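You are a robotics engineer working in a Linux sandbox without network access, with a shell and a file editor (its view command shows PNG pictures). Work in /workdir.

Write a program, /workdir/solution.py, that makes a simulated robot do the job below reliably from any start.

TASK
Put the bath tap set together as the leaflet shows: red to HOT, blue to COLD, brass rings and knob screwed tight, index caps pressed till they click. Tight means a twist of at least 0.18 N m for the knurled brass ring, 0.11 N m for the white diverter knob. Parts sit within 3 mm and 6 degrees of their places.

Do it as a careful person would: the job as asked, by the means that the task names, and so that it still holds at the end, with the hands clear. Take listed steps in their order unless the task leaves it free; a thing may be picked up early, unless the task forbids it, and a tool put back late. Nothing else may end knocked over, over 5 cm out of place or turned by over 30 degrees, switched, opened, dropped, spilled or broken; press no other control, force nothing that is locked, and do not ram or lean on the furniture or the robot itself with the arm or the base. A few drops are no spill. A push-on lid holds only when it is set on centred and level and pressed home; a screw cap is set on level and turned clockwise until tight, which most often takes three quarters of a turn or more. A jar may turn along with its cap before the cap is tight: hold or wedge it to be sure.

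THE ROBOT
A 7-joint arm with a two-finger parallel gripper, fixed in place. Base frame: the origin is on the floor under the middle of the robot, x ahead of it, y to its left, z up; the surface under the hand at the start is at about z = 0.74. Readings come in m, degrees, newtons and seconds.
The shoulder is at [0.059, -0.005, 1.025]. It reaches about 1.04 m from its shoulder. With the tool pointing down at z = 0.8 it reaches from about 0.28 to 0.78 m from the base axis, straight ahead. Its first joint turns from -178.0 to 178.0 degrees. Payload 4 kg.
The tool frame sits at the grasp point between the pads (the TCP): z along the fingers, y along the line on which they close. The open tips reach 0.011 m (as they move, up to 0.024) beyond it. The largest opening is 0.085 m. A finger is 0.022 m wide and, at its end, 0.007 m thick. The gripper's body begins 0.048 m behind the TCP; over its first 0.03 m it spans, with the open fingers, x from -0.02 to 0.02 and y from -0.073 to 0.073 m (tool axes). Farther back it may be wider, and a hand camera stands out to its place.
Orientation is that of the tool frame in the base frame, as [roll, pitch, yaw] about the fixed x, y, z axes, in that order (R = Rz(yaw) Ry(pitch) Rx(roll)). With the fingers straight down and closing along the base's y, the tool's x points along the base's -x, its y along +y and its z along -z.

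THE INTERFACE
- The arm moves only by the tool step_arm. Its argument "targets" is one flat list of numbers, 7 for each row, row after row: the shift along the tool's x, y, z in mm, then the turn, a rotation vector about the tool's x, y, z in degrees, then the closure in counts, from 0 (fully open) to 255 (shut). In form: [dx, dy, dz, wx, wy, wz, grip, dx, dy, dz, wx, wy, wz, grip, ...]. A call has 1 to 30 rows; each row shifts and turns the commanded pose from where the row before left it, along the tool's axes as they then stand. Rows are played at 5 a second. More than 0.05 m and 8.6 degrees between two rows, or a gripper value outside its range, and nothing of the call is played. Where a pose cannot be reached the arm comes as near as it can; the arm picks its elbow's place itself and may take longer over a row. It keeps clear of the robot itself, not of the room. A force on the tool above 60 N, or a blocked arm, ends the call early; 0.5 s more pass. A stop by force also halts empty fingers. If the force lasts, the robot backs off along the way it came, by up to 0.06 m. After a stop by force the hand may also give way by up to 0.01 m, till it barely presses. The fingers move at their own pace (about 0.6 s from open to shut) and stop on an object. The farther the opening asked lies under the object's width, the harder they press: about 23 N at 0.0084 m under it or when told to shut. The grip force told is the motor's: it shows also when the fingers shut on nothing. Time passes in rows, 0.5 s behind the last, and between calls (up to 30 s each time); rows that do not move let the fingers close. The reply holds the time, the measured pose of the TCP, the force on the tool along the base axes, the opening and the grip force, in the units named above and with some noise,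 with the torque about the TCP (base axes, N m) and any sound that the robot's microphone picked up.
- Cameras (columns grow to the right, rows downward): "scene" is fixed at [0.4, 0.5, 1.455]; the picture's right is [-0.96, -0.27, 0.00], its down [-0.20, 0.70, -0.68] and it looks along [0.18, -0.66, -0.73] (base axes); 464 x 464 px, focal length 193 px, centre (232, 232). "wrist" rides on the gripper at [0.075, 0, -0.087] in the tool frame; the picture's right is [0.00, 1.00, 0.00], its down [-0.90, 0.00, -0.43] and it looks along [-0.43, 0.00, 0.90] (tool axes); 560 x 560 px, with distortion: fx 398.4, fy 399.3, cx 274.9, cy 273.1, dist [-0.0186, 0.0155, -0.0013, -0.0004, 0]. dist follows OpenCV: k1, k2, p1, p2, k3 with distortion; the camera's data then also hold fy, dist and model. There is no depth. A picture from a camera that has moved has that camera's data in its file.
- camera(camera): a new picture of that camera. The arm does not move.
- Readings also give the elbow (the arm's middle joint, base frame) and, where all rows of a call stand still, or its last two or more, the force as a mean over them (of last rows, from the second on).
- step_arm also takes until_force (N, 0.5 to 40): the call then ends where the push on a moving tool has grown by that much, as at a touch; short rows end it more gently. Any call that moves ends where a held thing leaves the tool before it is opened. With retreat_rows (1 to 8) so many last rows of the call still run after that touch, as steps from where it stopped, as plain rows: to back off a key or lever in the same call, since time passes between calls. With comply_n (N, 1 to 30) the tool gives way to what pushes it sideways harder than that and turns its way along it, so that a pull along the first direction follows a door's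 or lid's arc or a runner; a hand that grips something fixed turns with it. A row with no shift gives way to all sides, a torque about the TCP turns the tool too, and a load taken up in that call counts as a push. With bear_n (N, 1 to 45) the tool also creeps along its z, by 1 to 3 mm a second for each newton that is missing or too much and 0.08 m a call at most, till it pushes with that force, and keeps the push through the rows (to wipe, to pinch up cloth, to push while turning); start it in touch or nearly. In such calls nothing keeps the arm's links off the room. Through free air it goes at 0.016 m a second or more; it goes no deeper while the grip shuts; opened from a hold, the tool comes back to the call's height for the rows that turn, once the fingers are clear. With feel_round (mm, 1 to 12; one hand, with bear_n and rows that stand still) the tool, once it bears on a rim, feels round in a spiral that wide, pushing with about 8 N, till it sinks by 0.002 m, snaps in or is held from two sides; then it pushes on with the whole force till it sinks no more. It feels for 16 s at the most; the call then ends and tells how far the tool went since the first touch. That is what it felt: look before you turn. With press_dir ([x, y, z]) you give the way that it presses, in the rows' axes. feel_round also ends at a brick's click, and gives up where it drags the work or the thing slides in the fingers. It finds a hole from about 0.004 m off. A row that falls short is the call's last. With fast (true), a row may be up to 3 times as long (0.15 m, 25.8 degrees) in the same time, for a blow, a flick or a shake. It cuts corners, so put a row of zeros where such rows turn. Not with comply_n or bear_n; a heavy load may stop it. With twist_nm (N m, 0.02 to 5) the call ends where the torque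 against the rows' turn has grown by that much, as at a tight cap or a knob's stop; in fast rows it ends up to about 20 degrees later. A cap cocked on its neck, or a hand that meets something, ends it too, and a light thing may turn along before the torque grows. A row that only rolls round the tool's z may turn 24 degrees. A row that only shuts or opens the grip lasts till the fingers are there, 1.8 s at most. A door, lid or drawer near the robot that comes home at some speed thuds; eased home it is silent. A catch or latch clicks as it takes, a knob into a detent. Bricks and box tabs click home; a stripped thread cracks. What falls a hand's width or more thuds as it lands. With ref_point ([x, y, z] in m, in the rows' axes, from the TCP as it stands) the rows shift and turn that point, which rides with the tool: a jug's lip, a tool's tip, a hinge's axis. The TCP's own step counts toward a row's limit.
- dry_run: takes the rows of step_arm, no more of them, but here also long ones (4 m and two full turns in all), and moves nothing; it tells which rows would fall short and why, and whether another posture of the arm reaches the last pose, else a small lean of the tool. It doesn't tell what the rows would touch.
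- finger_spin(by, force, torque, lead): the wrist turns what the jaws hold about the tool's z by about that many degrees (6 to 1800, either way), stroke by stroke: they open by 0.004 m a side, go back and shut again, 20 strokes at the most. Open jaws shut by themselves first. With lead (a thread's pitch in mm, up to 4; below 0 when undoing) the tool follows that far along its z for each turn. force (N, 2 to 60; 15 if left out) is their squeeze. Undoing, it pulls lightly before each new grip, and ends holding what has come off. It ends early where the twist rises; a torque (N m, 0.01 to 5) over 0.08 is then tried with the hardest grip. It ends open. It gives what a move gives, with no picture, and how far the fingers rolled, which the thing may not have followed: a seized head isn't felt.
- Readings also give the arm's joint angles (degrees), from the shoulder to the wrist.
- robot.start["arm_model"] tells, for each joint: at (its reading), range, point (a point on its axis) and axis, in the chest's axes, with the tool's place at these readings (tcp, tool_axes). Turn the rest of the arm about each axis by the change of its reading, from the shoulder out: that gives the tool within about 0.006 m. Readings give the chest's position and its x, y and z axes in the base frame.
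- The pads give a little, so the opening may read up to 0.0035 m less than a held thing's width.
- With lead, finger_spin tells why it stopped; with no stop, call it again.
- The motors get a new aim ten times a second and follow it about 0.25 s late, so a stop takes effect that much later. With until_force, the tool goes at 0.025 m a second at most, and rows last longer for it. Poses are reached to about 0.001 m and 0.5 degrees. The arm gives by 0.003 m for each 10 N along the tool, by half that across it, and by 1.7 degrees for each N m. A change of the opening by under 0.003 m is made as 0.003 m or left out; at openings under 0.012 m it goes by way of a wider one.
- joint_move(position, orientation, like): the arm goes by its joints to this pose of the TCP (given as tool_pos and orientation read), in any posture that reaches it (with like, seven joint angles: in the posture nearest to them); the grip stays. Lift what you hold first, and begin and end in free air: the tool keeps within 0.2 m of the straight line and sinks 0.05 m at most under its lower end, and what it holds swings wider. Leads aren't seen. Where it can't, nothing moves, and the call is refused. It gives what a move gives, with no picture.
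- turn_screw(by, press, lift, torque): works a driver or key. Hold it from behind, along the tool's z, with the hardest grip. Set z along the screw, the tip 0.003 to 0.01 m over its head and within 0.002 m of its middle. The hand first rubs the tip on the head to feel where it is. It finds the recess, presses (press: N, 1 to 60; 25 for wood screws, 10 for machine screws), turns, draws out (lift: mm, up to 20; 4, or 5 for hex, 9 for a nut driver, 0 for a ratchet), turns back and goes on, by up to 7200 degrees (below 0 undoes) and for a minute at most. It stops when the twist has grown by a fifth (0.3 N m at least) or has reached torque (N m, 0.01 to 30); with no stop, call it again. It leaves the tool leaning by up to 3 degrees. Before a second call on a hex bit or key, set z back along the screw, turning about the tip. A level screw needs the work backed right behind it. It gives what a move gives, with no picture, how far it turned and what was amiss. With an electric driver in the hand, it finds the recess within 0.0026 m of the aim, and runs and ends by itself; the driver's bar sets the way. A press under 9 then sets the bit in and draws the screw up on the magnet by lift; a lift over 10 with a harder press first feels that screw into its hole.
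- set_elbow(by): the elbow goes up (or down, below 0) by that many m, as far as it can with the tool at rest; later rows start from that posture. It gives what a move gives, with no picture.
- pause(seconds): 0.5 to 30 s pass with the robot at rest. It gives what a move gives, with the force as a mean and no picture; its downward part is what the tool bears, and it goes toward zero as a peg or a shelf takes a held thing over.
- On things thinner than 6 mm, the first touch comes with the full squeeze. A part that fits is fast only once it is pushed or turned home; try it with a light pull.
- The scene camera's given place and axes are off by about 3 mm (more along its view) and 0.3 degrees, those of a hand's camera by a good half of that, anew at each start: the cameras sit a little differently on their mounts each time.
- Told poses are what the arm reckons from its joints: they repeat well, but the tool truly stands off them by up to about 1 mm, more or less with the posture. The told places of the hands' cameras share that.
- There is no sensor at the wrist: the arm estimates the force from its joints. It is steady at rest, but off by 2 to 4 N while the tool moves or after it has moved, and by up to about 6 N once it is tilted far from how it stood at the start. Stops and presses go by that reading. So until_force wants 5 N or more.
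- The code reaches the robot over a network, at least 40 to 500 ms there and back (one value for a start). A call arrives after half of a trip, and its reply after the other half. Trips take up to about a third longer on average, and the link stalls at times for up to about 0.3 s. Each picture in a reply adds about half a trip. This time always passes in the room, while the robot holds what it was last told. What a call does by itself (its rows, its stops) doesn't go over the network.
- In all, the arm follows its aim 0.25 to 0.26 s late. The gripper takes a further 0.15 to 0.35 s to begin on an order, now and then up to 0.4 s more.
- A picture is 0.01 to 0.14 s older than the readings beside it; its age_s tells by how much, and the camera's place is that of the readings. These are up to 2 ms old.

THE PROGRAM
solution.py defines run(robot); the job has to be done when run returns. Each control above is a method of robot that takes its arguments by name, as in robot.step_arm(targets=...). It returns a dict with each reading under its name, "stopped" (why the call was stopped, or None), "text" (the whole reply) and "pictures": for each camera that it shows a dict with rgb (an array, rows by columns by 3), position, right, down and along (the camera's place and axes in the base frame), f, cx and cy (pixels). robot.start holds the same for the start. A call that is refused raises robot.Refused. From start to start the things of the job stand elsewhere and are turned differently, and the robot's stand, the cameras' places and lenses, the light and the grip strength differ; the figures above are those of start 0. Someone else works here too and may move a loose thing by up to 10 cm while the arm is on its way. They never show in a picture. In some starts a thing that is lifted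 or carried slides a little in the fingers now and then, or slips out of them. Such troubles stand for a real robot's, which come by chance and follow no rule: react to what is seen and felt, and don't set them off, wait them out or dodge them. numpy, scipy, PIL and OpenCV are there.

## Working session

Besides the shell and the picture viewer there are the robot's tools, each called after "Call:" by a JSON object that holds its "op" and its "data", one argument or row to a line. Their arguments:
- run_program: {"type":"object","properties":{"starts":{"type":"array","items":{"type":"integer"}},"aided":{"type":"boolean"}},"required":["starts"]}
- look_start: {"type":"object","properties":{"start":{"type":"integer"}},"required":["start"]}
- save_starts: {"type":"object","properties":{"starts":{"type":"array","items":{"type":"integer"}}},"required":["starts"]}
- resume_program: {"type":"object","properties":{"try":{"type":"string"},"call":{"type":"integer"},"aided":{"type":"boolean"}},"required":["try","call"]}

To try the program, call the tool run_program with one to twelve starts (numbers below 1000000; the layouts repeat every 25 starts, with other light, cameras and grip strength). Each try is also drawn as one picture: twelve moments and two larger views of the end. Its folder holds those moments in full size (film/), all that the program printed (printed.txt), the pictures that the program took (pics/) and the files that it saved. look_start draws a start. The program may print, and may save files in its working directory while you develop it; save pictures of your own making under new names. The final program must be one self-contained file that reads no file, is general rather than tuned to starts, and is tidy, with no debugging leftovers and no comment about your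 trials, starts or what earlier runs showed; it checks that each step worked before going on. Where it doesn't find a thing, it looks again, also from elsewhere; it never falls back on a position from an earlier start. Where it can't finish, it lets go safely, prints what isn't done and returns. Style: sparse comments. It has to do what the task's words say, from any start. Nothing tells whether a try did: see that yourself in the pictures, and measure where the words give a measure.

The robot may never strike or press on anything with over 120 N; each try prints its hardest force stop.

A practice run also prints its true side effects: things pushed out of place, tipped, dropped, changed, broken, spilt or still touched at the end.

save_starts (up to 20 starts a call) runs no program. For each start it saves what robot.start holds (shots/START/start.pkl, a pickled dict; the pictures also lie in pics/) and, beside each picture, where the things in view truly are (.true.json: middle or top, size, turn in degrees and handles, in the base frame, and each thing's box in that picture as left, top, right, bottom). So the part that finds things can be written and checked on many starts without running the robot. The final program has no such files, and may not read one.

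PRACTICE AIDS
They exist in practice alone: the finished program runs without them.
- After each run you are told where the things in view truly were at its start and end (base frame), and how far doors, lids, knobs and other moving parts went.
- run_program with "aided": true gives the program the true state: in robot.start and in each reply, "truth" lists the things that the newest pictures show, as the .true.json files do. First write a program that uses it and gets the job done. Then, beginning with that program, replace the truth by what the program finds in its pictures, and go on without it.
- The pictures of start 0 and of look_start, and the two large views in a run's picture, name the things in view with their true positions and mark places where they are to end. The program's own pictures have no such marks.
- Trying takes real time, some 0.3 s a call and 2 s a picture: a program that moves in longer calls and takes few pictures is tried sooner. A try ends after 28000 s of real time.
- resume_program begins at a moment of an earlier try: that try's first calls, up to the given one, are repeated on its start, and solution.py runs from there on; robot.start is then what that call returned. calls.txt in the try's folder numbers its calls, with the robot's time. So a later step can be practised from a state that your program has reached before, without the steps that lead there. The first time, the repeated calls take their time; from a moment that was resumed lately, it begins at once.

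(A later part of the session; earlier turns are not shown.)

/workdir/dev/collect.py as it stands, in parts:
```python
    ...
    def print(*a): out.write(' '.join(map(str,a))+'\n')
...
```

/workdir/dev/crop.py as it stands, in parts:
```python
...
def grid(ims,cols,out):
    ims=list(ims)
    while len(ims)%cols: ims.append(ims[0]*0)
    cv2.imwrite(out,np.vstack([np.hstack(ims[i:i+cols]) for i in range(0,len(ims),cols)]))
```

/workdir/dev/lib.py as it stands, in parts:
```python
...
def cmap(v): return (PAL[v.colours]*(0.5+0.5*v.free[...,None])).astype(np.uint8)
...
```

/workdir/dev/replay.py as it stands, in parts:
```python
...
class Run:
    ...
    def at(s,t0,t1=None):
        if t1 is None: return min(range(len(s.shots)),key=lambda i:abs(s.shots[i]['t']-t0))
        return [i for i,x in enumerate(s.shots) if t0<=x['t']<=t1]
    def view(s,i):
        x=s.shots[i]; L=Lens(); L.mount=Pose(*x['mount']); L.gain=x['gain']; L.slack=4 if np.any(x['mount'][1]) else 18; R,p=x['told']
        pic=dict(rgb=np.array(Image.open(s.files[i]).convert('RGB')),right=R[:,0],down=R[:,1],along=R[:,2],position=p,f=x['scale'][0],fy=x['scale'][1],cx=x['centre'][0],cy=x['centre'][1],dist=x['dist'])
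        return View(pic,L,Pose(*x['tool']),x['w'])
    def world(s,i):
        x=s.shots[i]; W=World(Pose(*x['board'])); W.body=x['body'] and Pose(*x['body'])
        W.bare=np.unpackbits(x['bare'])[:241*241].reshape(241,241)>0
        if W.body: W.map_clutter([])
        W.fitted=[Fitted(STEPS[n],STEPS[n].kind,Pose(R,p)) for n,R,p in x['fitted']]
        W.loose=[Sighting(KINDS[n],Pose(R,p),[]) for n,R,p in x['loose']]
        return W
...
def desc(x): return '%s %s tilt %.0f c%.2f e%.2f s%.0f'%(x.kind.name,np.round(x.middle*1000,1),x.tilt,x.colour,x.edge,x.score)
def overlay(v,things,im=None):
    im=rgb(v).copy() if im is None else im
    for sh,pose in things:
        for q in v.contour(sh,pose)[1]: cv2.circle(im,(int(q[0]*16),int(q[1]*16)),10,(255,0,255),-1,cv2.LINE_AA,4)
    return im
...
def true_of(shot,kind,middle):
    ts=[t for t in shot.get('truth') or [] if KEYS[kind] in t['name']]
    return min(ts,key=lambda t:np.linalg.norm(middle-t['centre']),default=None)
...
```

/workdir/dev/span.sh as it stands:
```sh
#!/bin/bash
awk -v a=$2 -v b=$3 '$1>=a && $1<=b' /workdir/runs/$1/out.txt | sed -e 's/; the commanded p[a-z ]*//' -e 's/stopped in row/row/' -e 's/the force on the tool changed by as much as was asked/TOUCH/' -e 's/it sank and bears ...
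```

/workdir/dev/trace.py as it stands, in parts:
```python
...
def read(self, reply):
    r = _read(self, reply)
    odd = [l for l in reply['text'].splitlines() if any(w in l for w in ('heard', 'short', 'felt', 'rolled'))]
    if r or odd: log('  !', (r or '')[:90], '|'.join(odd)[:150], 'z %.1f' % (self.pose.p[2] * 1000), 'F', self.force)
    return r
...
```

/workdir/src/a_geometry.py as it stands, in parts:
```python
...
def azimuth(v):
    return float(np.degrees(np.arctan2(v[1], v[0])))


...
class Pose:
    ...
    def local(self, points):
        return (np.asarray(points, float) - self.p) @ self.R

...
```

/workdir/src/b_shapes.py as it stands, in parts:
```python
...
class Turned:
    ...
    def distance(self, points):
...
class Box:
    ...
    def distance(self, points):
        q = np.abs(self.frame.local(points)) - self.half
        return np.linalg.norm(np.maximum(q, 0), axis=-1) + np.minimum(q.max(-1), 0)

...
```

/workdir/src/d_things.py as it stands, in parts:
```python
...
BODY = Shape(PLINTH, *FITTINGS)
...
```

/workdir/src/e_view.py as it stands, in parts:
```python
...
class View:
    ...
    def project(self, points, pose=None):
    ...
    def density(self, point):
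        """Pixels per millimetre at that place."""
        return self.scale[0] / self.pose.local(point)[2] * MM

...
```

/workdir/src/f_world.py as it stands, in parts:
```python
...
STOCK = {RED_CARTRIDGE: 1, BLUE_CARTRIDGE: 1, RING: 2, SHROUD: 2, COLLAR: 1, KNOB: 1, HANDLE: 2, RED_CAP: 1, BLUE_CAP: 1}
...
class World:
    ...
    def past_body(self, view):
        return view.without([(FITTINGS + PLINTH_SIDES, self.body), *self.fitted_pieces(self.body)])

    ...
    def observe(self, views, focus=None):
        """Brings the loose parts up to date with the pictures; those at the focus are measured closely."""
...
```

Call:
{"op": "save_starts", "data": {
  "starts": [50,51,52,53,54,55,56,57,58,59,60,61,33,83,108,133,158,183,208,233]
}}

```text
shots/50: start.pkl, pics/000_scene.true.json, pics/000_wrist.true.json
shots/51: start.pkl, pics/000_scene.true.json, pics/000_wrist.true.json
shots/52: start.pkl, pics/000_scene.true.json, pics/000_wrist.true.json
shots/53: start.pkl, pics/000_scene.true.json, pics/000_wrist.true.json
shots/54: start.pkl, pics/000_scene.true.json, pics/000_wrist.true.json
shots/55: start.pkl, pics/000_scene.true.json, pics/000_wrist.true.json
shots/56: start.pkl, pics/000_scene.true.json, pics/000_wrist.true.json
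shots/57: start.pkl, pics/000_scene.true.json, pics/000_wrist.true.json
shots/58: start.pkl, pics/000_scene.true.json, pics/000_wrist.true.json
shots/59: start.pkl, pics/000_scene.true.json, pics/000_wrist.true.json
shots/60: start.pkl, pics/000_scene.true.json, pics/000_wrist.true.json
shots/61: start.pkl, pics/000_scene.true.json, pics/000_wrist.true.json
shots/33: start.pkl, pics/000_scene.true.json, pics/000_wrist.true.json
shots/83: start.pkl, pics/000_scene.true.json, pics/000_wrist.true.json
shots/108: start.pkl, pics/000_scene.true.json, pics/000_wrist.true.json
shots/133: start.pkl, pics/000_scene.true.json, pics/000_wrist.true.json
shots/158: start.pkl, pics/000_scene.true.json, pics/000_wrist.true.json
shots/183: start.pkl, pics/000_scene.true.json, pics/000_wrist.true.json
shots/208: start.pkl, pics/000_scene.true.json, pics/000_wrist.true.json
shots/233: start.pkl, pics/000_scene.true.json, pics/000_wrist.true.json
```

View /workdir/v/see.png

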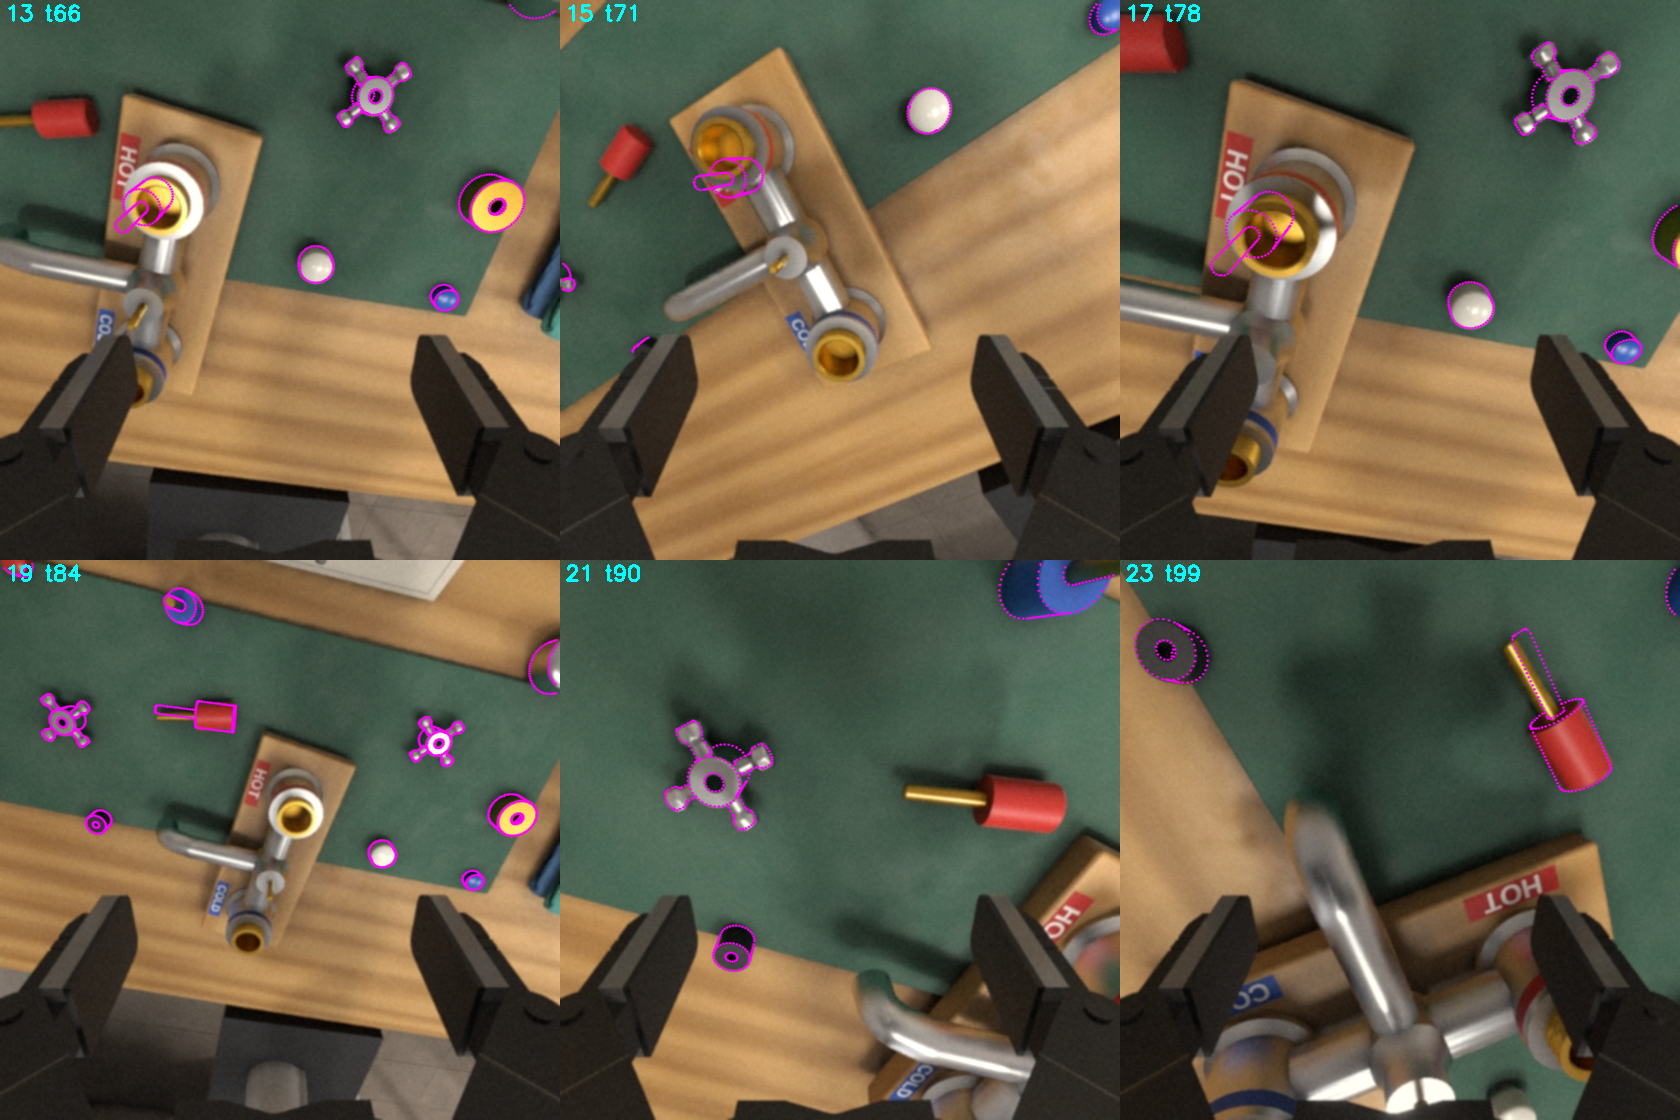

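```bash
cd /workdir && cat > dev/t_obs.py <<'EOF'
"""t_obs.py run i j kindname: replays a close observe and lists hypotheses"""
import sys
exec(open('/workdir/dev/replay.py').read())
r=Run(sys.argv[1]); idx=[int(a) for a in sys.argv[2].split(',')]; kind=[k for k in STOCK if sys.argv[3] in k.name][0]
W=r.world(idx[0]); vs=[r.view(i) for i in idx]
near=[s.middle for s in W.loose if s.kind is kind] or [W.body.p]
ts=[true_of(r.shots[i],kind,near[0]) for i in idx]
for t in ts: print(t and (t['centre'],t.get('tilt'),t.get('yaw')))
old=World.refine; ALL=[]
def refine(s,k,pose,level,flat,views):
    f=old(s,k,pose,level,flat,views); ALL.append((f,level,flat)); return f
World.refine=refine
T=np.array([t for t in ts if t][0]['centre'])
W.observe(vs,T if len(idx)>1 else None)
L=sorted([a for a in ALL if np.linalg.norm(a[0].middle-T)<0.04],key=lambda a:-a[0].score)
for f,level,flat in L[:6]: print(desc(f),round(level,3),flat,'az %.0f'%azimuth(f.pose.axis),'inview %.2f'%f.in_view, 'pen %.1f'%(1000*BODY.distance(W.body.local(f.pose(f.kind.points))).min()))
print('loose',[desc(s) for s in W.loose if np.linalg.norm(s.middle-T)<0.04])
def crop(v,im):
    c=np.clip(v.project(T),110,450).astype(int); return cv2.resize(im[c[1]-110:c[1]+110,c[0]-110:c[0]+110],(400,400))
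grid([crop(v,im) for v in vs for im in (overlay(v,[(f.kind.shape,f.pose) for f,_,_ in L[:1]]),cmap(W.past_body(v)))],4,'/workdir/v/see.png')
EOF
OMP_NUM_THREADS=1 python3 dev/t_obs.py 019_start27 20,21 'red cart'; OMP_NUM_THREADS=1 python3 dev/t_obs.py 019_start27 23,24 'red cart'
```

```text
([0.247, -0.567, 0.763], 90, -79.0)
([0.247, -0.567, 0.763], 90, -79.0)
red cartridge [ 245.5 -575.3  782.0] tilt 55 c0.67 e0.38 s204 0.75 False az -4 inview 1.00 pen 28.0
red cartridge [ 247.2 -564.7  762.8] tilt 89 c0.58 e0.39 s195 0.75 True az 18 inview 1.00 pen 26.8
red cartridge [ 248.0 -569.7  762.5] tilt 91 c0.56 e0.35 s140 0.75 True az 2 inview 1.00 pen 28.3
red index cap [ 220.6 -573.8  756.1] tilt 0 c0.95 e0.27 s98 0.75 True az -34 inview 1.00 pen 30.9
red index cap [ 219.5 -575.9  762.2] tilt 60 c0.98 e0.33 s97 0.75 False az -2 inview 1.00 pen 30.2
red index cap [ 217.6 -575.7  760.6] tilt 88 c0.97 e0.36 s95 0.75 True az 4 inview 1.00 pen 30.3
loose []
([0.247, -0.567, 0.763], 90, -79.0)
([0.247, -0.567, 0.763], 90, -79.0)
red cartridge [ 247.5 -564.9  762.5] tilt 91 c0.60 e0.37 s235 0.75 True az 18 inview 1.00 pen 26.9
red cartridge [ 248.5 -570.3  763.4] tilt 89 c0.54 e0.34 s185 0.75 True az 3 inview 1.00 pen 28.5
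red index cap [ 235.5 -572.9  762.0] tilt 71 c0.99 e0.36 s96 0.75 False az -173 inview 1.00 pen 47.2
red index cap [ 217.3 -572.1  762.2] tilt 60 c0.98 e0.30 s92 0.75 False az 10 inview 1.00 pen 26.7
red index cap [ 230.9 -572.6  762.0] tilt 57 c0.99 e0.19 s79 0.75 False az 83 inview 1.00 pen 40.8
red index cap [ 218.6 -571.0  761.6] tilt 51 c0.96 e0.26 s77 0.75 False az -89 inview 1.00 pen 27.9
loose []
```

```bash
cd /workdir && python3 dev/odd.py 019 25 30 31 35 | cut -c1-150; cat > dev/where.py <<'EOF'
"""where.py run t0 t1 key x y : crops round the true place of a part (nearest to x y) in the pictures that list it"""
import sys
exec(open('/workdir/dev/replay.py').read())
ims=[]
for spec in sys.argv[1:]:
    name,t0,t1,key,x,y=spec.split(':'); r=Run(name); kind=[k for k in STOCK if key in k.name][0]; P=np.array([float(x),float(y),0.76]); out=[]
    for i in r.at(float(t0),float(t1)):
        t=true_of(r.shots[i],kind,P)
        if not t or np.linalg.norm((t['centre']-P)[:2])>0.06: continue
        v=r.view(i); T=np.array(t['centre']); W=r.world(min(i+1,len(r.shots)-1))
        h=int(np.clip(55*v.density(T),40,130)); c=np.clip(v.project(T),h,560-h).astype(int)
        im=overlay(v,[(s.kind.shape,s.pose) for s in W.loose]); im=cv2.resize(im[c[1]-h:c[1]+h,c[0]-h:c[0]+h],(220,220))
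        cv2.putText(im,'%d z%.0f t%s'%(i,T[2]*1000,t.get('tilt')),(3,14),0,0.5,(255,255,0),1); out.append(im)
    out=[out[int(k)] for k in np.linspace(0,len(out)-1,min(len(out),6))] if out else []
    ims+=out+[np.zeros((220,220,3),np.uint8)]*(6-len(out))
grid(ims,6,'/workdir/v/see.png')
EOF
grep -h GIVEUP runs/019_start{25,30,31,35}/out.txt
```

```text
== 25 1074.6 end cpu 205 | no chrome shroud was found
   41.5 red cartridge (HOT) loc 3 chaos checkX search put
   185.9 blue cartridge (COLD) loc 3 chaos thud checkX put
   322.4 chrome shroud (HOT) loc 2 chaos thud
   422.0 chrome shroud (COLD) loc 0 search
   570.5 white knob loc 7 chaos thud checkX drag search drag search search drag put put
   965.5 red index cap (HOT) loc 2 chaos thud checkX
== 30 853.3 end cpu 252 | no brass ring was found
the black collar could not be picked
   35.4 red cartridge (HOT) loc 3 chaos checkX put
   161.1 blue cartridge (COLD) loc 1 chaos thud
   238.1 brass ring (COLD) loc 2 put chaos checkX search travelX
   415.0 black collar loc 11 chaos thud drag drag drag drag drag drag drag drag drag drag
== 31 994.4 end cpu 209 | the red cartridge (HOT) could not be measured
the chrome shr
   40.1 red cartridge (HOT) loc 2 chaos checkX DROP search
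   242.9 chrome shroud (COLD) loc 12 chaos thud put put DROP travelX DROP put put put graspX moved graspX put put
   716.4 black collar loc 4 chaos checkX search drag put
   882.1 white knob loc 3 chaos thud search put
== 35 562.8 end cpu 90 | no brass ring was found
   35.7 red cartridge (HOT) loc 3 chaos checkX search put
   189.7 blue cartridge (COLD) loc 2 chaos thud checkX
   276.6 brass ring (HOT) loc 2 chaos thud checkX
   360.6 brass ring (COLD) loc 0 search travelX
 525.6 GIVEUP no chrome shroud was found
 415.0 GIVEUP no brass ring was found
 850.9 GIVEUP the black collar could not be picked up
 194.9 GIVEUP the red cartridge (HOT) could not be measured
 716.4 GIVEUP the chrome shroud (COLD) could not be picked up
 461.5 GIVEUP no brass ring was found
```

```bash
cd /workdir && OMP_NUM_THREADS=1 python3 dev/where.py 019_start27:390:530:collar:0.191:-0.39 019_start30:280:415:ring:0.361:-0.482 019_start25:340:525:shroud:0.425:0.311 "019_start31:100:195:red cart:0.211:-0.314" 019_start30:440:600:collar:0.392:-0.461 "019_start27:235:365:blue cart:0.266:-0.549"; dev/span.sh 019_start35 276 372 | grep -v find_body | cut -c1-130;  dev/span.sh 019_start25 322 440 | grep -v find_body | cut -c1-130
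```

```text
 276.6 check [75.2 0.2 58.3] t0.4 y-0.1 TRUE d [-0.2 -0.7 -0.3] tilt 0 yaw -178.0
 276.6 >fit_part brass ring (HOT)
 282.3 locate brass ring [561.7 -422.0 760.6] tilt 0 c0.86 e0.70 TRUE d [0.3 -1.0 0.4] tilt 0 yaw -137.0
 282.3 plan c0.1 pitch 0 tip 7.0 lean 0 tilt 0
 295.5 grasp True w 40.8 miss [0.0 -0.3 -0.2]
 301.2 CHAOS
 306.4 ! heard: thud z 950.7 F [-0.4 -0.6 -0.1]
 306.4 on_seat None 
 313.3 on_seat None 
 313.3 check None TRUE d [-269.3 -201.7 -80.7] tilt 0 yaw 122.0
 326.1 locate brass ring [91.3 -722.5 760.6] tilt 0 c0.82 e0.61 TRUE d [-1.3 -1.5 0.4] tilt 0 yaw 122.0
 326.1 plan c0.4 pitch 10 tip 7.1 lean 10 tilt 0
 335.8 grasp True w 40.8 miss [-0.2 -0.1 0.6]
 343.1 in_hand [0.2 0.1 1.1 -0.0 2.9 -0.0] TRUE d [0.2 -1.3 1.4] tilt 0 yaw 149.0
 343.1 guide [358.6 -522.5 750.0] t0.3 y-146.2 tip [0.3 0.4]
 352.9 lower True foot [0.5 0.1 81.3] rest 81.0 F [0.9 -1.6 2.5]
 360.6 check [-75.0 0.2 81.4] t2.1 y-1.0 TRUE d [-0.0 -0.3 -0.0] tilt 0 yaw 150.0
 360.6 >fit_part brass ring (COLD)
 360.6 >search brass ring
 322.4 check [75.0 -0.0 57.9] t0.1 y-0.0 TRUE d [0.2 -0.1 0.1] tilt 0 yaw 19.0
 322.4 >fit_part chrome shroud (HOT)
 328.8 locate chrome shroud [541.5 238.9 763.2] tilt 20 c0.51 e0.67 TRUE d [0.5 0.1 -0.2] tilt 22 yaw -54.0
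 328.8 plan c0.4 pitch 0 tip 10.5 lean 20 tilt 0
 352.8 grasp True w 48.2 miss [-0.1 0.2 0.1]
 359.2 CHAOS
 360.7 ! heard: thud z 940.4 F [1.1 0.0 -0.5]
 372.6 locate chrome shroud [545.7 -276.8 765.5] tilt 0 c0.74 e0.76 TRUE d [0.3 0.8 -0.5] tilt 0 yaw -41.0
 372.6 plan c0.0 pitch 0 tip 10.5 lean 0 tilt 0
 390.5 grasp True w 47.9 miss [0.3 0.1 -0.5]
 398.1 in_hand [0.5 0.1 -1.3 0.0 -0.3 -0.0] TRUE d [-1.2 -0.2 -1.4] tilt 0 yaw -5.0
 398.1 guide [667.3 77.9 750.0] t0.3 y-102.7 tip [0.1 0.2]
 412.4 lower True foot [0.2 1.0 73.3] rest 72.1 F [-1.3 -0.2 6.5]
 422.0 check [-74.7 1.3 72.3] t0.8 y0.1 TRUE d [-0.5 0.2 -0.8] tilt 0 yaw -5.0
 422.0 >fit_part chrome shroud (COLD)
 422.0 >search chrome shroud
```

View /workdir/v/see.png

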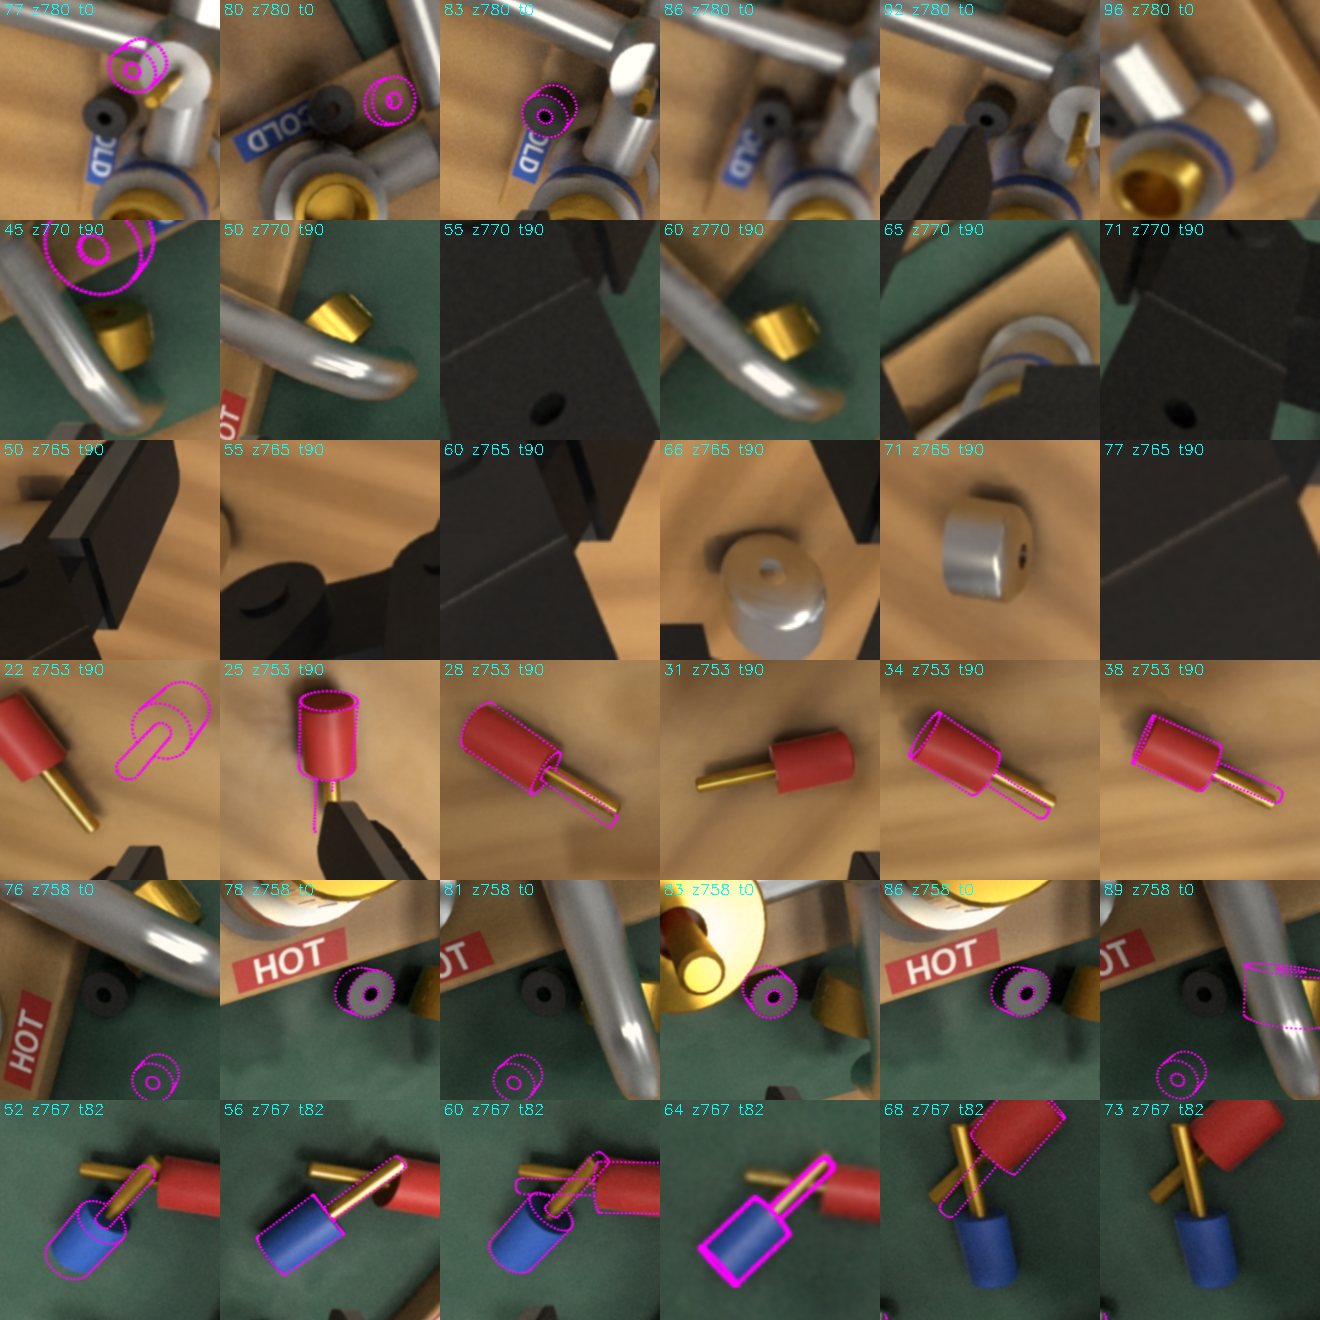

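```bash
cd /workdir && export OMP_NUM_THREADS=1; sed -i 's/^near=.*/near=[np.array([*map(float,sys.argv[4].split(",")),0.76])] if len(sys.argv)>4 else [s.middle for s in W.loose if s.kind is kind] or [W.body.p]/; s/in L\[:6\]/in L[:4]/' dev/t_obs.py; python3 dev/t_obs.py 019_start30 50 ring 0.36,-0.48; python3 dev/t_obs.py 019_start30 60 ring 0.36,-0.48; python3 dev/t_obs.py 019_start25 71 shroud 0.425,0.31; python3 dev/t_obs.py 019_start25 66 shroud 0.425,0.31;  python3 dev/t_obs.py 019_start27 81,82 collar; python3 dev/t_obs.py 019_start27 83,84 collar; python3 dev/t_obs.py 019_start27 85,86 collar; dev/span.sh 019_start30 415 530 | grep -v find_body | cut -c1-130; dev/span.sh 019_start25 610 860 | grep -v find_body | cut -c1-130
```

```text
([0.361, -0.483, 0.77], 90, 31.0)
brass ring [ 344.4 -478.4  792.5] tilt 90 c0.68 e0.49 s59 0.772 True az 28 inview 0.29 pen -6.0
brass ring [ 353.1 -477.6  770.6] tilt 89 c0.73 e0.46 s44 0.75 True az 30 inview 0.33 pen -2.7
brass ring [ 363.7 -490.6  760.6] tilt 0 c0.39 e0.20 s32 0.75 True az 131 inview 0.53 pen 2.3
brass ring [ 357.7 -479.7  760.6] tilt 180 c0.52 e0.25 s-50 0.75 True az -83 inview 0.54 pen 4.0
loose []
([0.361, -0.483, 0.77], 90, 31.0)
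brass ring [ 360.0 -480.8  770.5] tilt 90 c0.96 e0.87 s138 0.75 True az 126 inview 0.51 pen -2.3
brass ring [ 353.7 -485.7  792.5] tilt 89 c0.98 e0.89 s121 0.772 True az 126 inview 0.43 pen -5.7
brass ring [ 353.4 -477.0  760.6] tilt 180 c0.44 e0.37 s74 0.75 True az 61 inview 0.61 pen 1.8
red cartridge [ 357.7 -481.0  788.0] tilt 0 c0.53 e0.57 s60 0.75 True az -153 inview 0.47 pen -5.6
loose []
([0.425, 0.311, 0.765], 90, 13.0)
chrome shroud [420.6 314.0 755.5] tilt 0 c0.31 e0.30 s91 0.74 True az -37 inview 1.00 pen 249.1
chrome shroud [427.9 316.3 764.2] tilt 91 c0.38 e0.42 s86 0.74 True az 93 inview 1.00 pen 241.3
white knob [409.4 320.2 754.0] tilt 90 c0.55 e0.41 s65 0.74 True az 91 inview 1.00 pen 270.8
white knob [408.3 320.5 752.4] tilt 0 c0.48 e0.37 s56 0.74 True az -58 inview 1.00 pen 272.8
loose []
([0.425, 0.311, 0.765], 90, 13.0)
loose []
([0.191, -0.39, 0.78], 0, -17.0)
([0.191, -0.39, 0.78], 0, -17.0)
black collar [ 191.4 -390.2  780.0] tilt 0 c0.97 e0.76 s142 0.772 True az 14 inview 0.67 pen -0.4
black collar [ 172.4 -408.0  785.2] tilt 61 c0.81 e0.32 s73 0.772 False az -177 inview 0.86 pen -0.1
black collar [ 172.6 -406.8  785.1] tilt 62 c0.81 e0.35 s69 0.772 False az -179 inview 0.84 pen 0.2
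black collar [ 170.4 -404.6  785.4] tilt 49 c0.90 e0.22 s68 0.772 False az 44 inview 0.72 pen -3.5
loose ['black collar [ 191.4 -390.2  780.0] tilt 0 c0.97 e0.76 s142']
([0.191, -0.39, 0.78], 0, -17.0)
([0.191, -0.39, 0.78], 0, -17.0)
black collar [ 191.5 -389.8  780.0] tilt 0 c0.90 e0.79 s116 0.772 True az 96 inview 0.56 pen -0.4
black collar [ 191.4 -389.8  780.0] tilt 0 c0.90 e0.79 s115 0.772 True az 95 inview 0.55 pen -0.4
black collar [ 191.4 -389.8  780.0] tilt 0 c0.90 e0.78 s115 0.772 True az 95 inview 0.56 pen -0.4
black collar [ 192.0 -393.4  782.9] tilt 91 c0.80 e0.43 s62 0.772 True az -107 inview 0.67 pen -0.0
loose []
([0.191, -0.39, 0.78], 0, -17.0)
([0.191, -0.39, 0.78], 0, -17.0)
black collar [ 191.4 -389.7  780.0] tilt 0 c0.97 e0.87 s91 0.772 True az -117 inview 0.37 pen -0.4
black collar [ 191.4 -389.7  780.0] tilt 0 c0.97 e0.86 s90 0.772 True az -118 inview 0.37 pen -0.4
black collar [ 192.8 -391.8  782.8] tilt 90 c0.94 e0.59 s61 0.772 True az -67 inview 0.37 pen -0.2
black collar [ 192.8 -391.6  782.8] tilt 90 c0.96 e0.64 s61 0.772 True az 116 inview 0.37 pen -0.3
loose []
 415.0 GIVEUP no brass ring was found
 415.0 >fit_part black collar
 422.1 locate black collar [337.2 -322.3 748.0] tilt 0 c0.90 e0.82 TRUE d [-0.2 -0.7 0.0] tilt 0 yaw 174.0
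 422.1 plan c0.3 pitch 0 tip 3.0 lean 0 tilt 0
 432.1 grasp True w 21.3 miss [0.1 -0.6 0.0]
 436.7 CHAOS
 437.9 ! heard: thud z 936.1 F [-0.6 1.1 0.2]
 442.2 locate black collar [394.4 -456.6 758.0] tilt 0 c0.71 e0.55 TRUE d [-0.4 -0.4 -0.0] tilt 0 yaw 173.0
 442.2 None
 442.2 None
 442.2 >drag black collar [394.4 -456.6 758.0] tilt 0 c0.71 e0.55
 442.2 drag plan ('lean 15', array([-18.1, 67.6, 0.0]))
 465.4 ! row 7: TOUCH791.9 F [-1.6 1.3 0.5]
 485.1 locate black collar [394.6 -455.9 758.0] tilt 0 c0.75 e0.64 TRUE d [-0.6 -1.1 -0.0] tilt 0 yaw 173.0
 485.1 None
 485.1 None
 485.1 >drag black collar [394.6 -455.9 758.0] tilt 0 c0.75 e0.64
 485.1 drag plan ('lean 15', array([-18.1, 67.6, 0.0]))
 507.0 ! row 8: TOUCH791.3 F [-1.1 1.3 1.4]
 525.8 locate black collar [394.1 -458.1 758.0] tilt 0 c0.66 e0.67 TRUE d [-1.1 -0.9 -0.0] tilt 0 yaw 173.0
 525.8 None
 525.8 None
 525.8 >drag black collar [394.1 -458.1 758.0] tilt 0 c0.66 e0.67
 525.8 drag plan ('lean 15', array([-18.1, 67.6, 0.0]))
 619.8 locate white knob [614.5 -14.0 784.4] tilt 0 c0.48 e0.95 TRUE d [-0.5 -0.0 -0.4] tilt 0 yaw -80.0
 619.8 None
 619.8 None
 619.8 >drag white knob [614.5 -14.0 784.4] tilt 0 c0.48 e0.95
 619.8 drag plan ('lean 15', array([-67.6, -18.1, 0.0]))
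 645.8 ! row 8: TOUCH822.5 F [-0.3 0.0 0.5]
 656.9 >search white knob
 684.9 locate white knob [602.0 -18.7 785.8] tilt 90 c0.38 e0.75 TRUE d [1.0 -0.3 1.2] tilt 51 yaw -77.0
 684.9 None
 684.9 None
 684.9 >drag white knob [602.0 -18.7 785.8] tilt 90 c0.38 e0.75
 684.9 drag plan ('lean 0', array([-67.6, -18.1, 0.0]))
 714.5 ! row 7: TOUCH826.1 F [0.2 1.2 -0.3]
 725.3 >search white knob
 744.2 >search white knob
 765.2 locate white knob [573.5 -29.4 762.5] tilt 180 c0.54 e0.84 TRUE d [-0.5 -0.6 -0.5] tilt 180 yaw -137.0
 765.2 None
 765.2 None
 765.2 >drag white knob [573.5 -29.4 762.5] tilt 180 c0.54 e0.84
 765.2 drag plan ('lean 0', array([-67.6, -18.1, 0.0]))
 785.0 ! row 8: TOUCH799.1 F [0.4 1.3 1.4]
 804.2 locate white knob [549.3 -32.9 763.9] tilt 90 c0.41 e0.90 TRUE d [-0.3 -0.1 0.1] tilt 90 yaw -70.0
 804.2 None
 804.2 plan c15.4 pitch 90 tip 14.2 lean 15 tilt 76
 821.8 grasp True w 28.1 miss [0.4 0.4 0.3]
 823.1 >put_down [499.4 -227.2 762.7] t76.0 y-73.3
 840.1 locate white knob [503.5 -242.0 764.0] tilt 91 c0.69 e0.91 TRUE d [0.5 0.0 0.0] tilt 90 yaw -164.0
 840.1 None
 840.1 plan c6.2 pitch 70 tip 8.4 lean 26 tilt 14
 857.5 grasp True w 27.4 miss [-0.1 0.3 -0.6]
 858.8 >put_down [499.9 -239.7 753.3] t14.5 y-163.3
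```

```bash
cd /workdir && cat src/b_shapes.py | sed -n 1,174p; cat dev/t_locate.py
```

```text
# ---------------------------------------------------------------- shapes (sizes in mm)

def along(direction, origin=(0, 0, 0)):
    return Pose(swing(UP, unit(direction)), np.multiply(origin, MM))


class Turned:
    """A solid of revolution; its profile runs anticlockwise in (radius, height)."""

    def __init__(self, profile, frame=Pose(), crease=40, drawn=True):
        self.frame, self.drawn = frame, drawn
        v = self.profile = np.array(profile, float) * MM
        self.step = np.roll(v, -1, 0) - v
        d = unit(self.step)
        self.normal = np.c_[d[:, 1], -d[:, 0]]
        self.sharp = (d * np.roll(d, 1, 0)).sum(1) < np.cos(np.radians(crease))
        self.core = v - unit(self.normal + np.roll(self.normal, 1, 0)) * 0.25 * MM
        self.core[v[:, 0] == 0, 0] = 0
        counts = np.where(v[:, 0] > 0, np.clip(v[:, 0] / MM * 3.2, 16, 64), 0).astype(int)
        self.ring = np.repeat(np.arange(len(v)), counts)
        a = np.concatenate([np.arange(n) * 2 * np.pi / n for n in counts if n])
        r, z = v[self.ring].T
        self.ring_points = np.c_[r * np.cos(a), r * np.sin(a), z]
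        self.ring_steps = np.c_[-np.sin(a), np.cos(a), 0 * a] * (2 * np.pi * r / counts[self.ring])[:, None]
        counts = np.where((d[:, 1] > 0.2) & (v[:, 0] + self.step[:, 0] / 2 > 0),
                          np.linalg.norm(self.step, axis=1) / (2 * MM) + 0.5, 0).astype(int)
        self.side = np.tile(np.repeat(np.arange(len(v)), counts), 2)
        self.side_at = np.tile(np.concatenate([(np.arange(n) + 0.5) / max(n, 1) for n in counts]), 2)
        self.side_share = 1 / counts[self.side]
        self.corners = frame(self.ring_points[::2])

    def distance(self, points):
        q = self.frame.local(points)
        away = np.stack([np.hypot(q[..., 0], q[..., 1]), q[..., 2]], -1)[..., None, :] - self.profile
        over = away[..., 1] > 0
        beside = away[..., 0] < away[..., 1] * self.step[:, 0] / (self.step[:, 1] + 1e-12)
        inside = ((over != np.roll(over, -1, -1)) & beside).sum(-1) % 2
        away -= self.step * np.clip((away * self.step).sum(-1) / (self.step ** 2).sum(-1), 0, 1)[..., None]
        return np.linalg.norm(away, axis=-1).min(-1) * (1 - 2 * inside)

    def blocks(self, points, eye):
        q = self.frame.local(points)
        ray = self.frame.local(eye) - q
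        r, z = self.core.T
        dr, dz = (np.roll(self.core, -1, 0) - self.core).T
        dz = np.where(np.abs(dz) < 1e-7, 1e-7, dz)
        # A ray meets a band of the surface where t = t0 + t1 * s, with s running along the band.
        rise = np.where(np.abs(ray[:, 2:]) < 1e-5, 1e-5, ray[:, 2:])
        t0, t1 = (z - q[:, 2:]) / rise, dz / rise
        qq, qr, rr = [(u[:, :2] * w[:, :2]).sum(1)[:, None] for u, w in ((q, q), (q, ray), (ray, ray))]
        a = rr * t1 ** 2 - dr ** 2 + 1e-20
        b = (qr + rr * t0) * t1 - r * dr
        square = b * b - a * (qq + 2 * qr * t0 + rr * t0 ** 2 - r ** 2)
        s = (-b + np.sqrt(np.abs(square)) * np.array([1, -1])[:, None, None]) / a
        t = t0 + t1 * s
        return ((square > 0) & (s >= 0) & (s <= 1) & (t > 0) & (t < 1)).any((0, 2))

    def edges(self, eye):
        """Points on its creases and outline, the stretch that each stands for, and which face the eye."""
        e = self.frame.local(eye)
        k = self.ring
        r, z = self.profile[k].T
        to_eye = np.c_[self.ring_points[:, :2] @ e[:2] / r - r, e[2] - z]
        after, before = [(to_eye * self.normal[i]).sum(1) > 0 for i in (k, k - 1)]
        shown = (after ^ before) | (after & before & self.sharp[k])
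        k = self.side
        r, z = (self.profile[k] + self.step[k] * self.side_at[:, None]).T
        c = (r - self.normal[k, 1] / self.normal[k, 0] * (e[2] - z)) / (np.hypot(e[0], e[1]) + 1e-9)
        a = np.arctan2(e[1], e[0]) + np.repeat([1, -1], len(k) // 2) * np.arccos(np.clip(c, -1, 1))
        dr, dz = self.step[k].T * self.side_share
        points = np.r_[self.ring_points, np.c_[r * np.cos(a), r * np.sin(a), z]]
        steps = np.r_[self.ring_steps, np.c_[dr * np.cos(a), dr * np.sin(a), dz]]
        return self.frame(points), steps @ self.frame.R.T, np.r_[shown, np.abs(c) < 1]

    def skin(self, spacing):
        points = []
        for start, step in zip(self.profile, self.step):
            for r, z in start + step * np.arange(0, 1, spacing / np.linalg.norm(step))[:, None]:
                a = np.linspace(0, 2 * np.pi, int(7 * r / spacing) + 1, endpoint=False)
                points.append(np.c_[r * np.cos(a), r * np.sin(a), z + 0 * a])
        return self.frame(np.concatenate(points))


def rod(radius, low, high, frame=Pose(), drawn=True):
    return Turned([(0, low), (radius, low), (radius, high), (0, high)], frame, drawn=drawn)


class Box:
    """Only the border of its top is drawn, with a point every `drawn` mm."""

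    def __init__(self, x, y, z, frame=Pose(), drawn=0):
        spans = np.sort([x, y, z]) * MM
        self.frame = frame @ Pose(p=spans.mean(1))
        self.half = (spans[:, 1] - spans[:, 0]) / 2
        self.drawn = drawn
        self.corners = self.frame(np.array(list(product((-1, 1), repeat=3))) * self.half)

    def distance(self, points):
        q = np.abs(self.frame.local(points)) - self.half
        return np.linalg.norm(np.maximum(q, 0), axis=-1) + np.minimum(q.max(-1), 0)

    def blocks(self, points, eye):
        q = self.frame.local(points)
        ray = self.frame.local(eye) - q + 1e-12
        half = np.maximum(self.half - 0.25 * MM, 0)
        a, b = (-half - q) / ray, (half - q) / ray
        return np.maximum(np.minimum(a, b).max(1), 0) < np.minimum(np.maximum(a, b).min(1), 1)

    def edges(self, eye):
        top = self.corners[[1, 5, 7, 3]]
        sides = np.roll(top, -1, 0) - top
        counts = (np.linalg.norm(sides, axis=1) / (self.drawn * MM)).astype(int)
        points = np.concatenate([c + np.linspace(0.06, 0.94, n)[:, None] * s for c, s, n in zip(top, sides, counts)])
        return points, np.repeat(sides / counts[:, None], counts, 0), np.ones(len(points), bool)

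    def skin(self, spacing):
        axes = [np.linspace(-1, 1, int(2 * h / spacing) + 2) for h in self.half]
        grid = np.array(list(product(*axes)))
        return self.frame(grid[np.abs(grid).max(1) == 1] * self.half)


class Shape:
    def __init__(self, *pieces):
        self.pieces = pieces
        self.corners = np.concatenate([piece.corners for piece in pieces])
        self.low, self.high = self.corners.min(0), self.corners.max(0)
        self.middle = (self.low + self.high) / 2
        self.size = np.linalg.norm(self.corners - self.middle, axis=1).max()
        self.seen = {}

    def distance(self, points):
        return np.min([piece.distance(points) for piece in self.pieces], 0)

    def blocks(self, points, eye):
        return np.any([piece.blocks(points, eye) for piece in self.pieces], 0)

    def edges(self, eye):
        key = tuple(np.round(eye / (4 * MM)))
        if key not in self.seen:
            if len(self.seen) > 1500:
                self.seen.clear()
            points, steps, shown = map(np.concatenate, zip(*[p.edges(eye) for p in self.pieces if p.drawn]))
            shown[shown] = ~self.blocks(points[shown], eye)
            self.seen[key] = points[shown], steps[shown]
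        return self.seen[key]


def tip_depth(opening):
    """How far the finger tips reach beyond the TCP."""
    return np.sqrt(0.0575 ** 2 - (opening / 2 - 0.0055) ** 2) - 0.033


@lru_cache(None)
def hand_pieces(opening_mm):
    """The fingers, then the rest of the hand, in the tool's frame."""
    y, z = opening_mm / 2, tip_depth(opening_mm * MM) / MM

    def link(half_width, half_thick, a, b):
        d = np.subtract(b, a)
        frame = Pose(turn([1, 0, 0], np.degrees(np.arctan2(-d[0], d[1]))), np.array([0, *a]) * MM)
        return Box((-half_width, half_width), (-half_thick, half_thick), (-5, np.hypot(*d) + 5), frame)
    boxes = []
    for s in (-1, 1):
        boxes += [Box((-11, 11), (s * y, s * (y + 7.5)), (z - 38, z)),
                  link(10, 3.5, (s * (y + 7), z - 13), (s * (y + 12), z - 42)),
                  link(14, 6, (s * (y + 8), z - 45), (s * (y + 25), z - 51)),
                  link(19.5, 6, (s * 12.7, -77), (s * (y + 8), z - 45)),
                  link(14, 6, (s * (56 + y / 7), -64 - y / 1.9), (s * (y + 25), z - 51))]
    return boxes + [Box((-20, 20), (-28, 28), (-80, -52)),
                    Box((-28, 28), (-40, 40), (-100, -75)),
                    rod(39, -140, -92), rod(46, -330, -140),
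                    Box((-57, -38), (-16, 16), (-120, -84)),
                    Box((-15, 15), (-15, 15), (-26, 0), Pose(turn([0, 1, 0], -25.5), (0.075, 0, -0.087))),
                    Box((40, 85), (-48, 48), (-200, -145))]
exec(open('/workdir/dev/replay.py').read())
import re
from multiprocessing import Pool
def one(name):
    r=Run(name); out=[]
    for l in open(r.dir+'/out.txt'):
        m=re.match(r'\s*([\d.]+)\s+locate (.*?) \[(.*?)\]',l)
        if not m or (ONLY and ONLY not in m[2]): continue
        i=r.at(float(m[1])); P=np.array(m[3].split(),float)/1000; kind=KINDS[m[2]]; W=r.world(i-1); vs=[r.view(i-1),r.view(i)]
        W.observe(vs,P); c=[s for s in W.loose if s.kind is kind and np.linalg.norm(s.middle-P)<0.025]; t=true_of(r.shots[i],kind,P)
        if t and np.linalg.norm(P-t['centre'])>0.03: t=None
        s=c[0] if c else None; err=np.linalg.norm(s.middle-t['centre'])*1000 if s and t else 0; dt=abs(s.tilt-t['tilt']) if s and t else 0
        if kind is COLLAR and s and t: dt=min(dt,abs(180-s.tilt-t['tilt']))
        bad=not s or err>2.2 or dt>6 or s.edge<0.55
        out.append((kind.name,s and s.edge,bad and '%s %s %s err %.1f dt %.0f'%(name,m[1],s and desc(s),err,dt),bad and [draw(v,kind.shape,s.pose if s else Pose(p=P),250,text=name[-7:]+' '+m[1]) for v in vs]))
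    return out
ONLY=os.environ.get('ONLY')
with Pool(2) as p: res=sum(p.map(one,[os.path.basename(r.dir) for a in sys.argv[1:] for r in runs(a)]),[])
for k in KINDS:
    e=[x[1] for x in res if x[0]==k and x[1]]
    if e: print(k,len(e),'edge %.2f %.2f'%(min(e),np.median(e)))
ims=[]
for x in res:
    if x[2]: print(x[2]); ims+=x[3]
if ims: grid(ims[:32],8,'v/a.png')
```

```bash
cd /workdir && dev/span.sh 019_start31 242 717 | grep -v "find_body\|  None\|[0-9] None" | cut -c1-125 | sed 's/chrome shroud//'; dev/span.sh 019_start31 70 112 | grep -v "find_body\|  None\|[0-9] None" | cut -c1-125
```

```text
 242.9 check [75.1 0.2 58.2] t0.1 y-0.3 TRUE d [0.3 -0.2 -0.2] tilt 0 yaw 11.0
 242.9 >fit_part  (COLD)
 259.7 locate  [-92.3 -543.3 765.5] tilt 0 c0.74 e0.72 TRUE d [0.3 0.3 -0.5] tilt 0 yaw 172.0
 259.7 plan c0.0 pitch 0 tip 10.5 lean 0 tilt 0
 270.5 grasp True w 48.5 miss [0.2 -0.1 0.1]
 277.1 locate  [-92.3 -542.9 765.5] tilt 0 c0.73 e0.72 TRUE d [0.3 -0.1 -0.5] tilt 0 yaw 173.0
 277.1 plan c0.0 pitch 0 tip 10.5 lean 0 tilt 0
 289.3 grasp True w 48.5 miss [0.1 -0.3 -0.3]
 295.6 CHAOS
 296.9 ! heard: thud z 941.0 F [0.4 1.4 0.2]
 318.6 locate  [100.0 -563.2 765.5] tilt 180 c0.55 e0.51 TRUE d [-0.0 0.2 -0.5] tilt 180 yaw -51.0
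 318.6 plan c19.0 pitch 130 tip 13.8 lean 50 tilt 90
 334.1 grasp True w 47.7 miss [-0.2 -0.3 0.3]
 335.2 >put_down [57.0 -579.9 775.0] t90.0 y45.8
 360.0 locate  [71.7 -589.8 774.1] tilt 89 c0.67 e0.57 TRUE d [-1.7 0.8 0.9] tilt 90 yaw 45.0
 360.0 plan c5.7 pitch 60 tip 15.8 lean 33 tilt 23
 376.4 grasp True w 48.8 miss [-0.1 0.4 0.3]
 377.7 >put_down [72.3 -586.4 760.3] t22.9 y-150.4
 379.4 ! row 5: the held thing left the tool823.0 F [-0.2 0.3 -0.2]
 380.7 travel False miss [15.9 -10.0 12.7 58.7 3.8 59.7] j [-67.0 61.8 14.9 55.0 16.0 77.8 0.8]
 393.3 locate  [110.7 -630.7 765.5] tilt 180 c0.59 e0.56 TRUE d [0.3 0.7 -0.5] tilt 180 yaw 29.0
 393.3 plan c18.8 pitch 130 tip 13.8 lean 50 tilt 76
 418.2 grasp True w 48.8 miss [0.0 -0.3 0.3]
 420.1 ! row 2: the held thing left the tool802.7 F [-0.8 1.4 1.0]
 428.6 locate  [95.1 -632.9 765.5] tilt 180 c0.65 e0.53 TRUE d [-0.1 -0.1 -0.5] tilt 180 yaw 26.0
 428.6 plan c18.8 pitch 130 tip 13.8 lean 50 tilt 76
 444.4 grasp True w 48.5 miss [-0.2 0.1 -0.6]
 445.6 >put_down [69.9 -597.4 774.3] t76.0 y137.0
 473.4 locate  [108.8 -643.0 765.5] tilt 180 c0.61 e0.58 TRUE d [0.2 0.0 -0.5] tilt 180 yaw 144.0
 473.4 plan c18.9 pitch 130 tip 13.8 lean 50 tilt 76
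 492.2 grasp True w 47.7 miss [0.4 -0.1 0.6]
 493.3 >put_down [69.9 -597.4 774.3] t76.0 y137.0
 520.5 locate  [115.2 -636.8 765.5] tilt 180 c0.56 e0.55 TRUE d [-0.2 -0.2 -0.5] tilt 180 yaw -75.0
 520.5 plan c18.8 pitch 130 tip 13.8 lean 50 tilt 76
 541.8 grasp True w 48.1 miss [0.6 -0.5 0.5]
 542.9 >put_down [69.9 -597.4 774.3] t76.0 y137.0
 570.8 locate  [116.9 -636.5 765.5] tilt 180 c0.59 e0.56 TRUE d [0.1 0.5 -0.5] tilt 180 yaw 62.0
 570.8 plan c18.9 pitch 130 tip 13.8 lean 50 tilt 76
 593.9 grasp False w 59.9 miss [-34.0 -2.5 28.3]
 608.2 locate  [70.1 -567.1 765.5] tilt 180 c0.65 e0.53 TRUE d [-0.1 0.1 -0.5] tilt 180 yaw 71.0
 608.2 plan c18.9 pitch 130 tip 13.8 lean 50 tilt 90
 621.8 still_shows False TRUE d [-0.1 0.1 -0.5] tilt 180 yaw 71.0
 621.8 grasp False w 59.9 miss [-33.9 7.4 29.1]
 629.0 locate  [70.0 -567.1 765.5] tilt 180 c0.67 e0.52 TRUE d [0.0 0.1 -0.5] tilt 180 yaw 71.0
 629.0 plan c18.9 pitch 130 tip 13.8 lean 50 tilt 90
 648.3 grasp True w 48.8 miss [0.2 -0.4 -0.9]
 649.5 >put_down [57.0 -579.9 775.0] t90.0 y45.8
 686.7 locate  [51.2 -609.3 774.2] tilt 89 c0.66 e0.54 TRUE d [-1.2 0.3 0.8] tilt 90 yaw -135.0
 686.7 plan c5.3 pitch 60 tip 11.5 lean 32 tilt 23
 703.4 grasp True w 48.1 miss [-1.0 -0.3 1.4]
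 704.5 >put_down [70.3 -601.3 760.3] t22.9 y-150.6
 716.4 GIVEUP the  (COLD) could not be picked up
 716.4 >fit_part black collar
 70.9 grasp True w 8.1 miss [0.3 0.5 0.6]
 77.3 CHAOS
 83.0 on_seat None 
 89.9 on_seat None 
 89.9 check None TRUE d [-80.7 103.0 -93.0] tilt 90 yaw -130.0
 102.4 locate red cartridge [170.1 -362.2 752.6] tilt 90 c0.83 e0.82 TRUE d [-0.1 0.2 0.4] tilt 90 yaw -130.0
 102.4 plan c7.6 pitch 40 tip 12.8 lean 51 tilt 0
```

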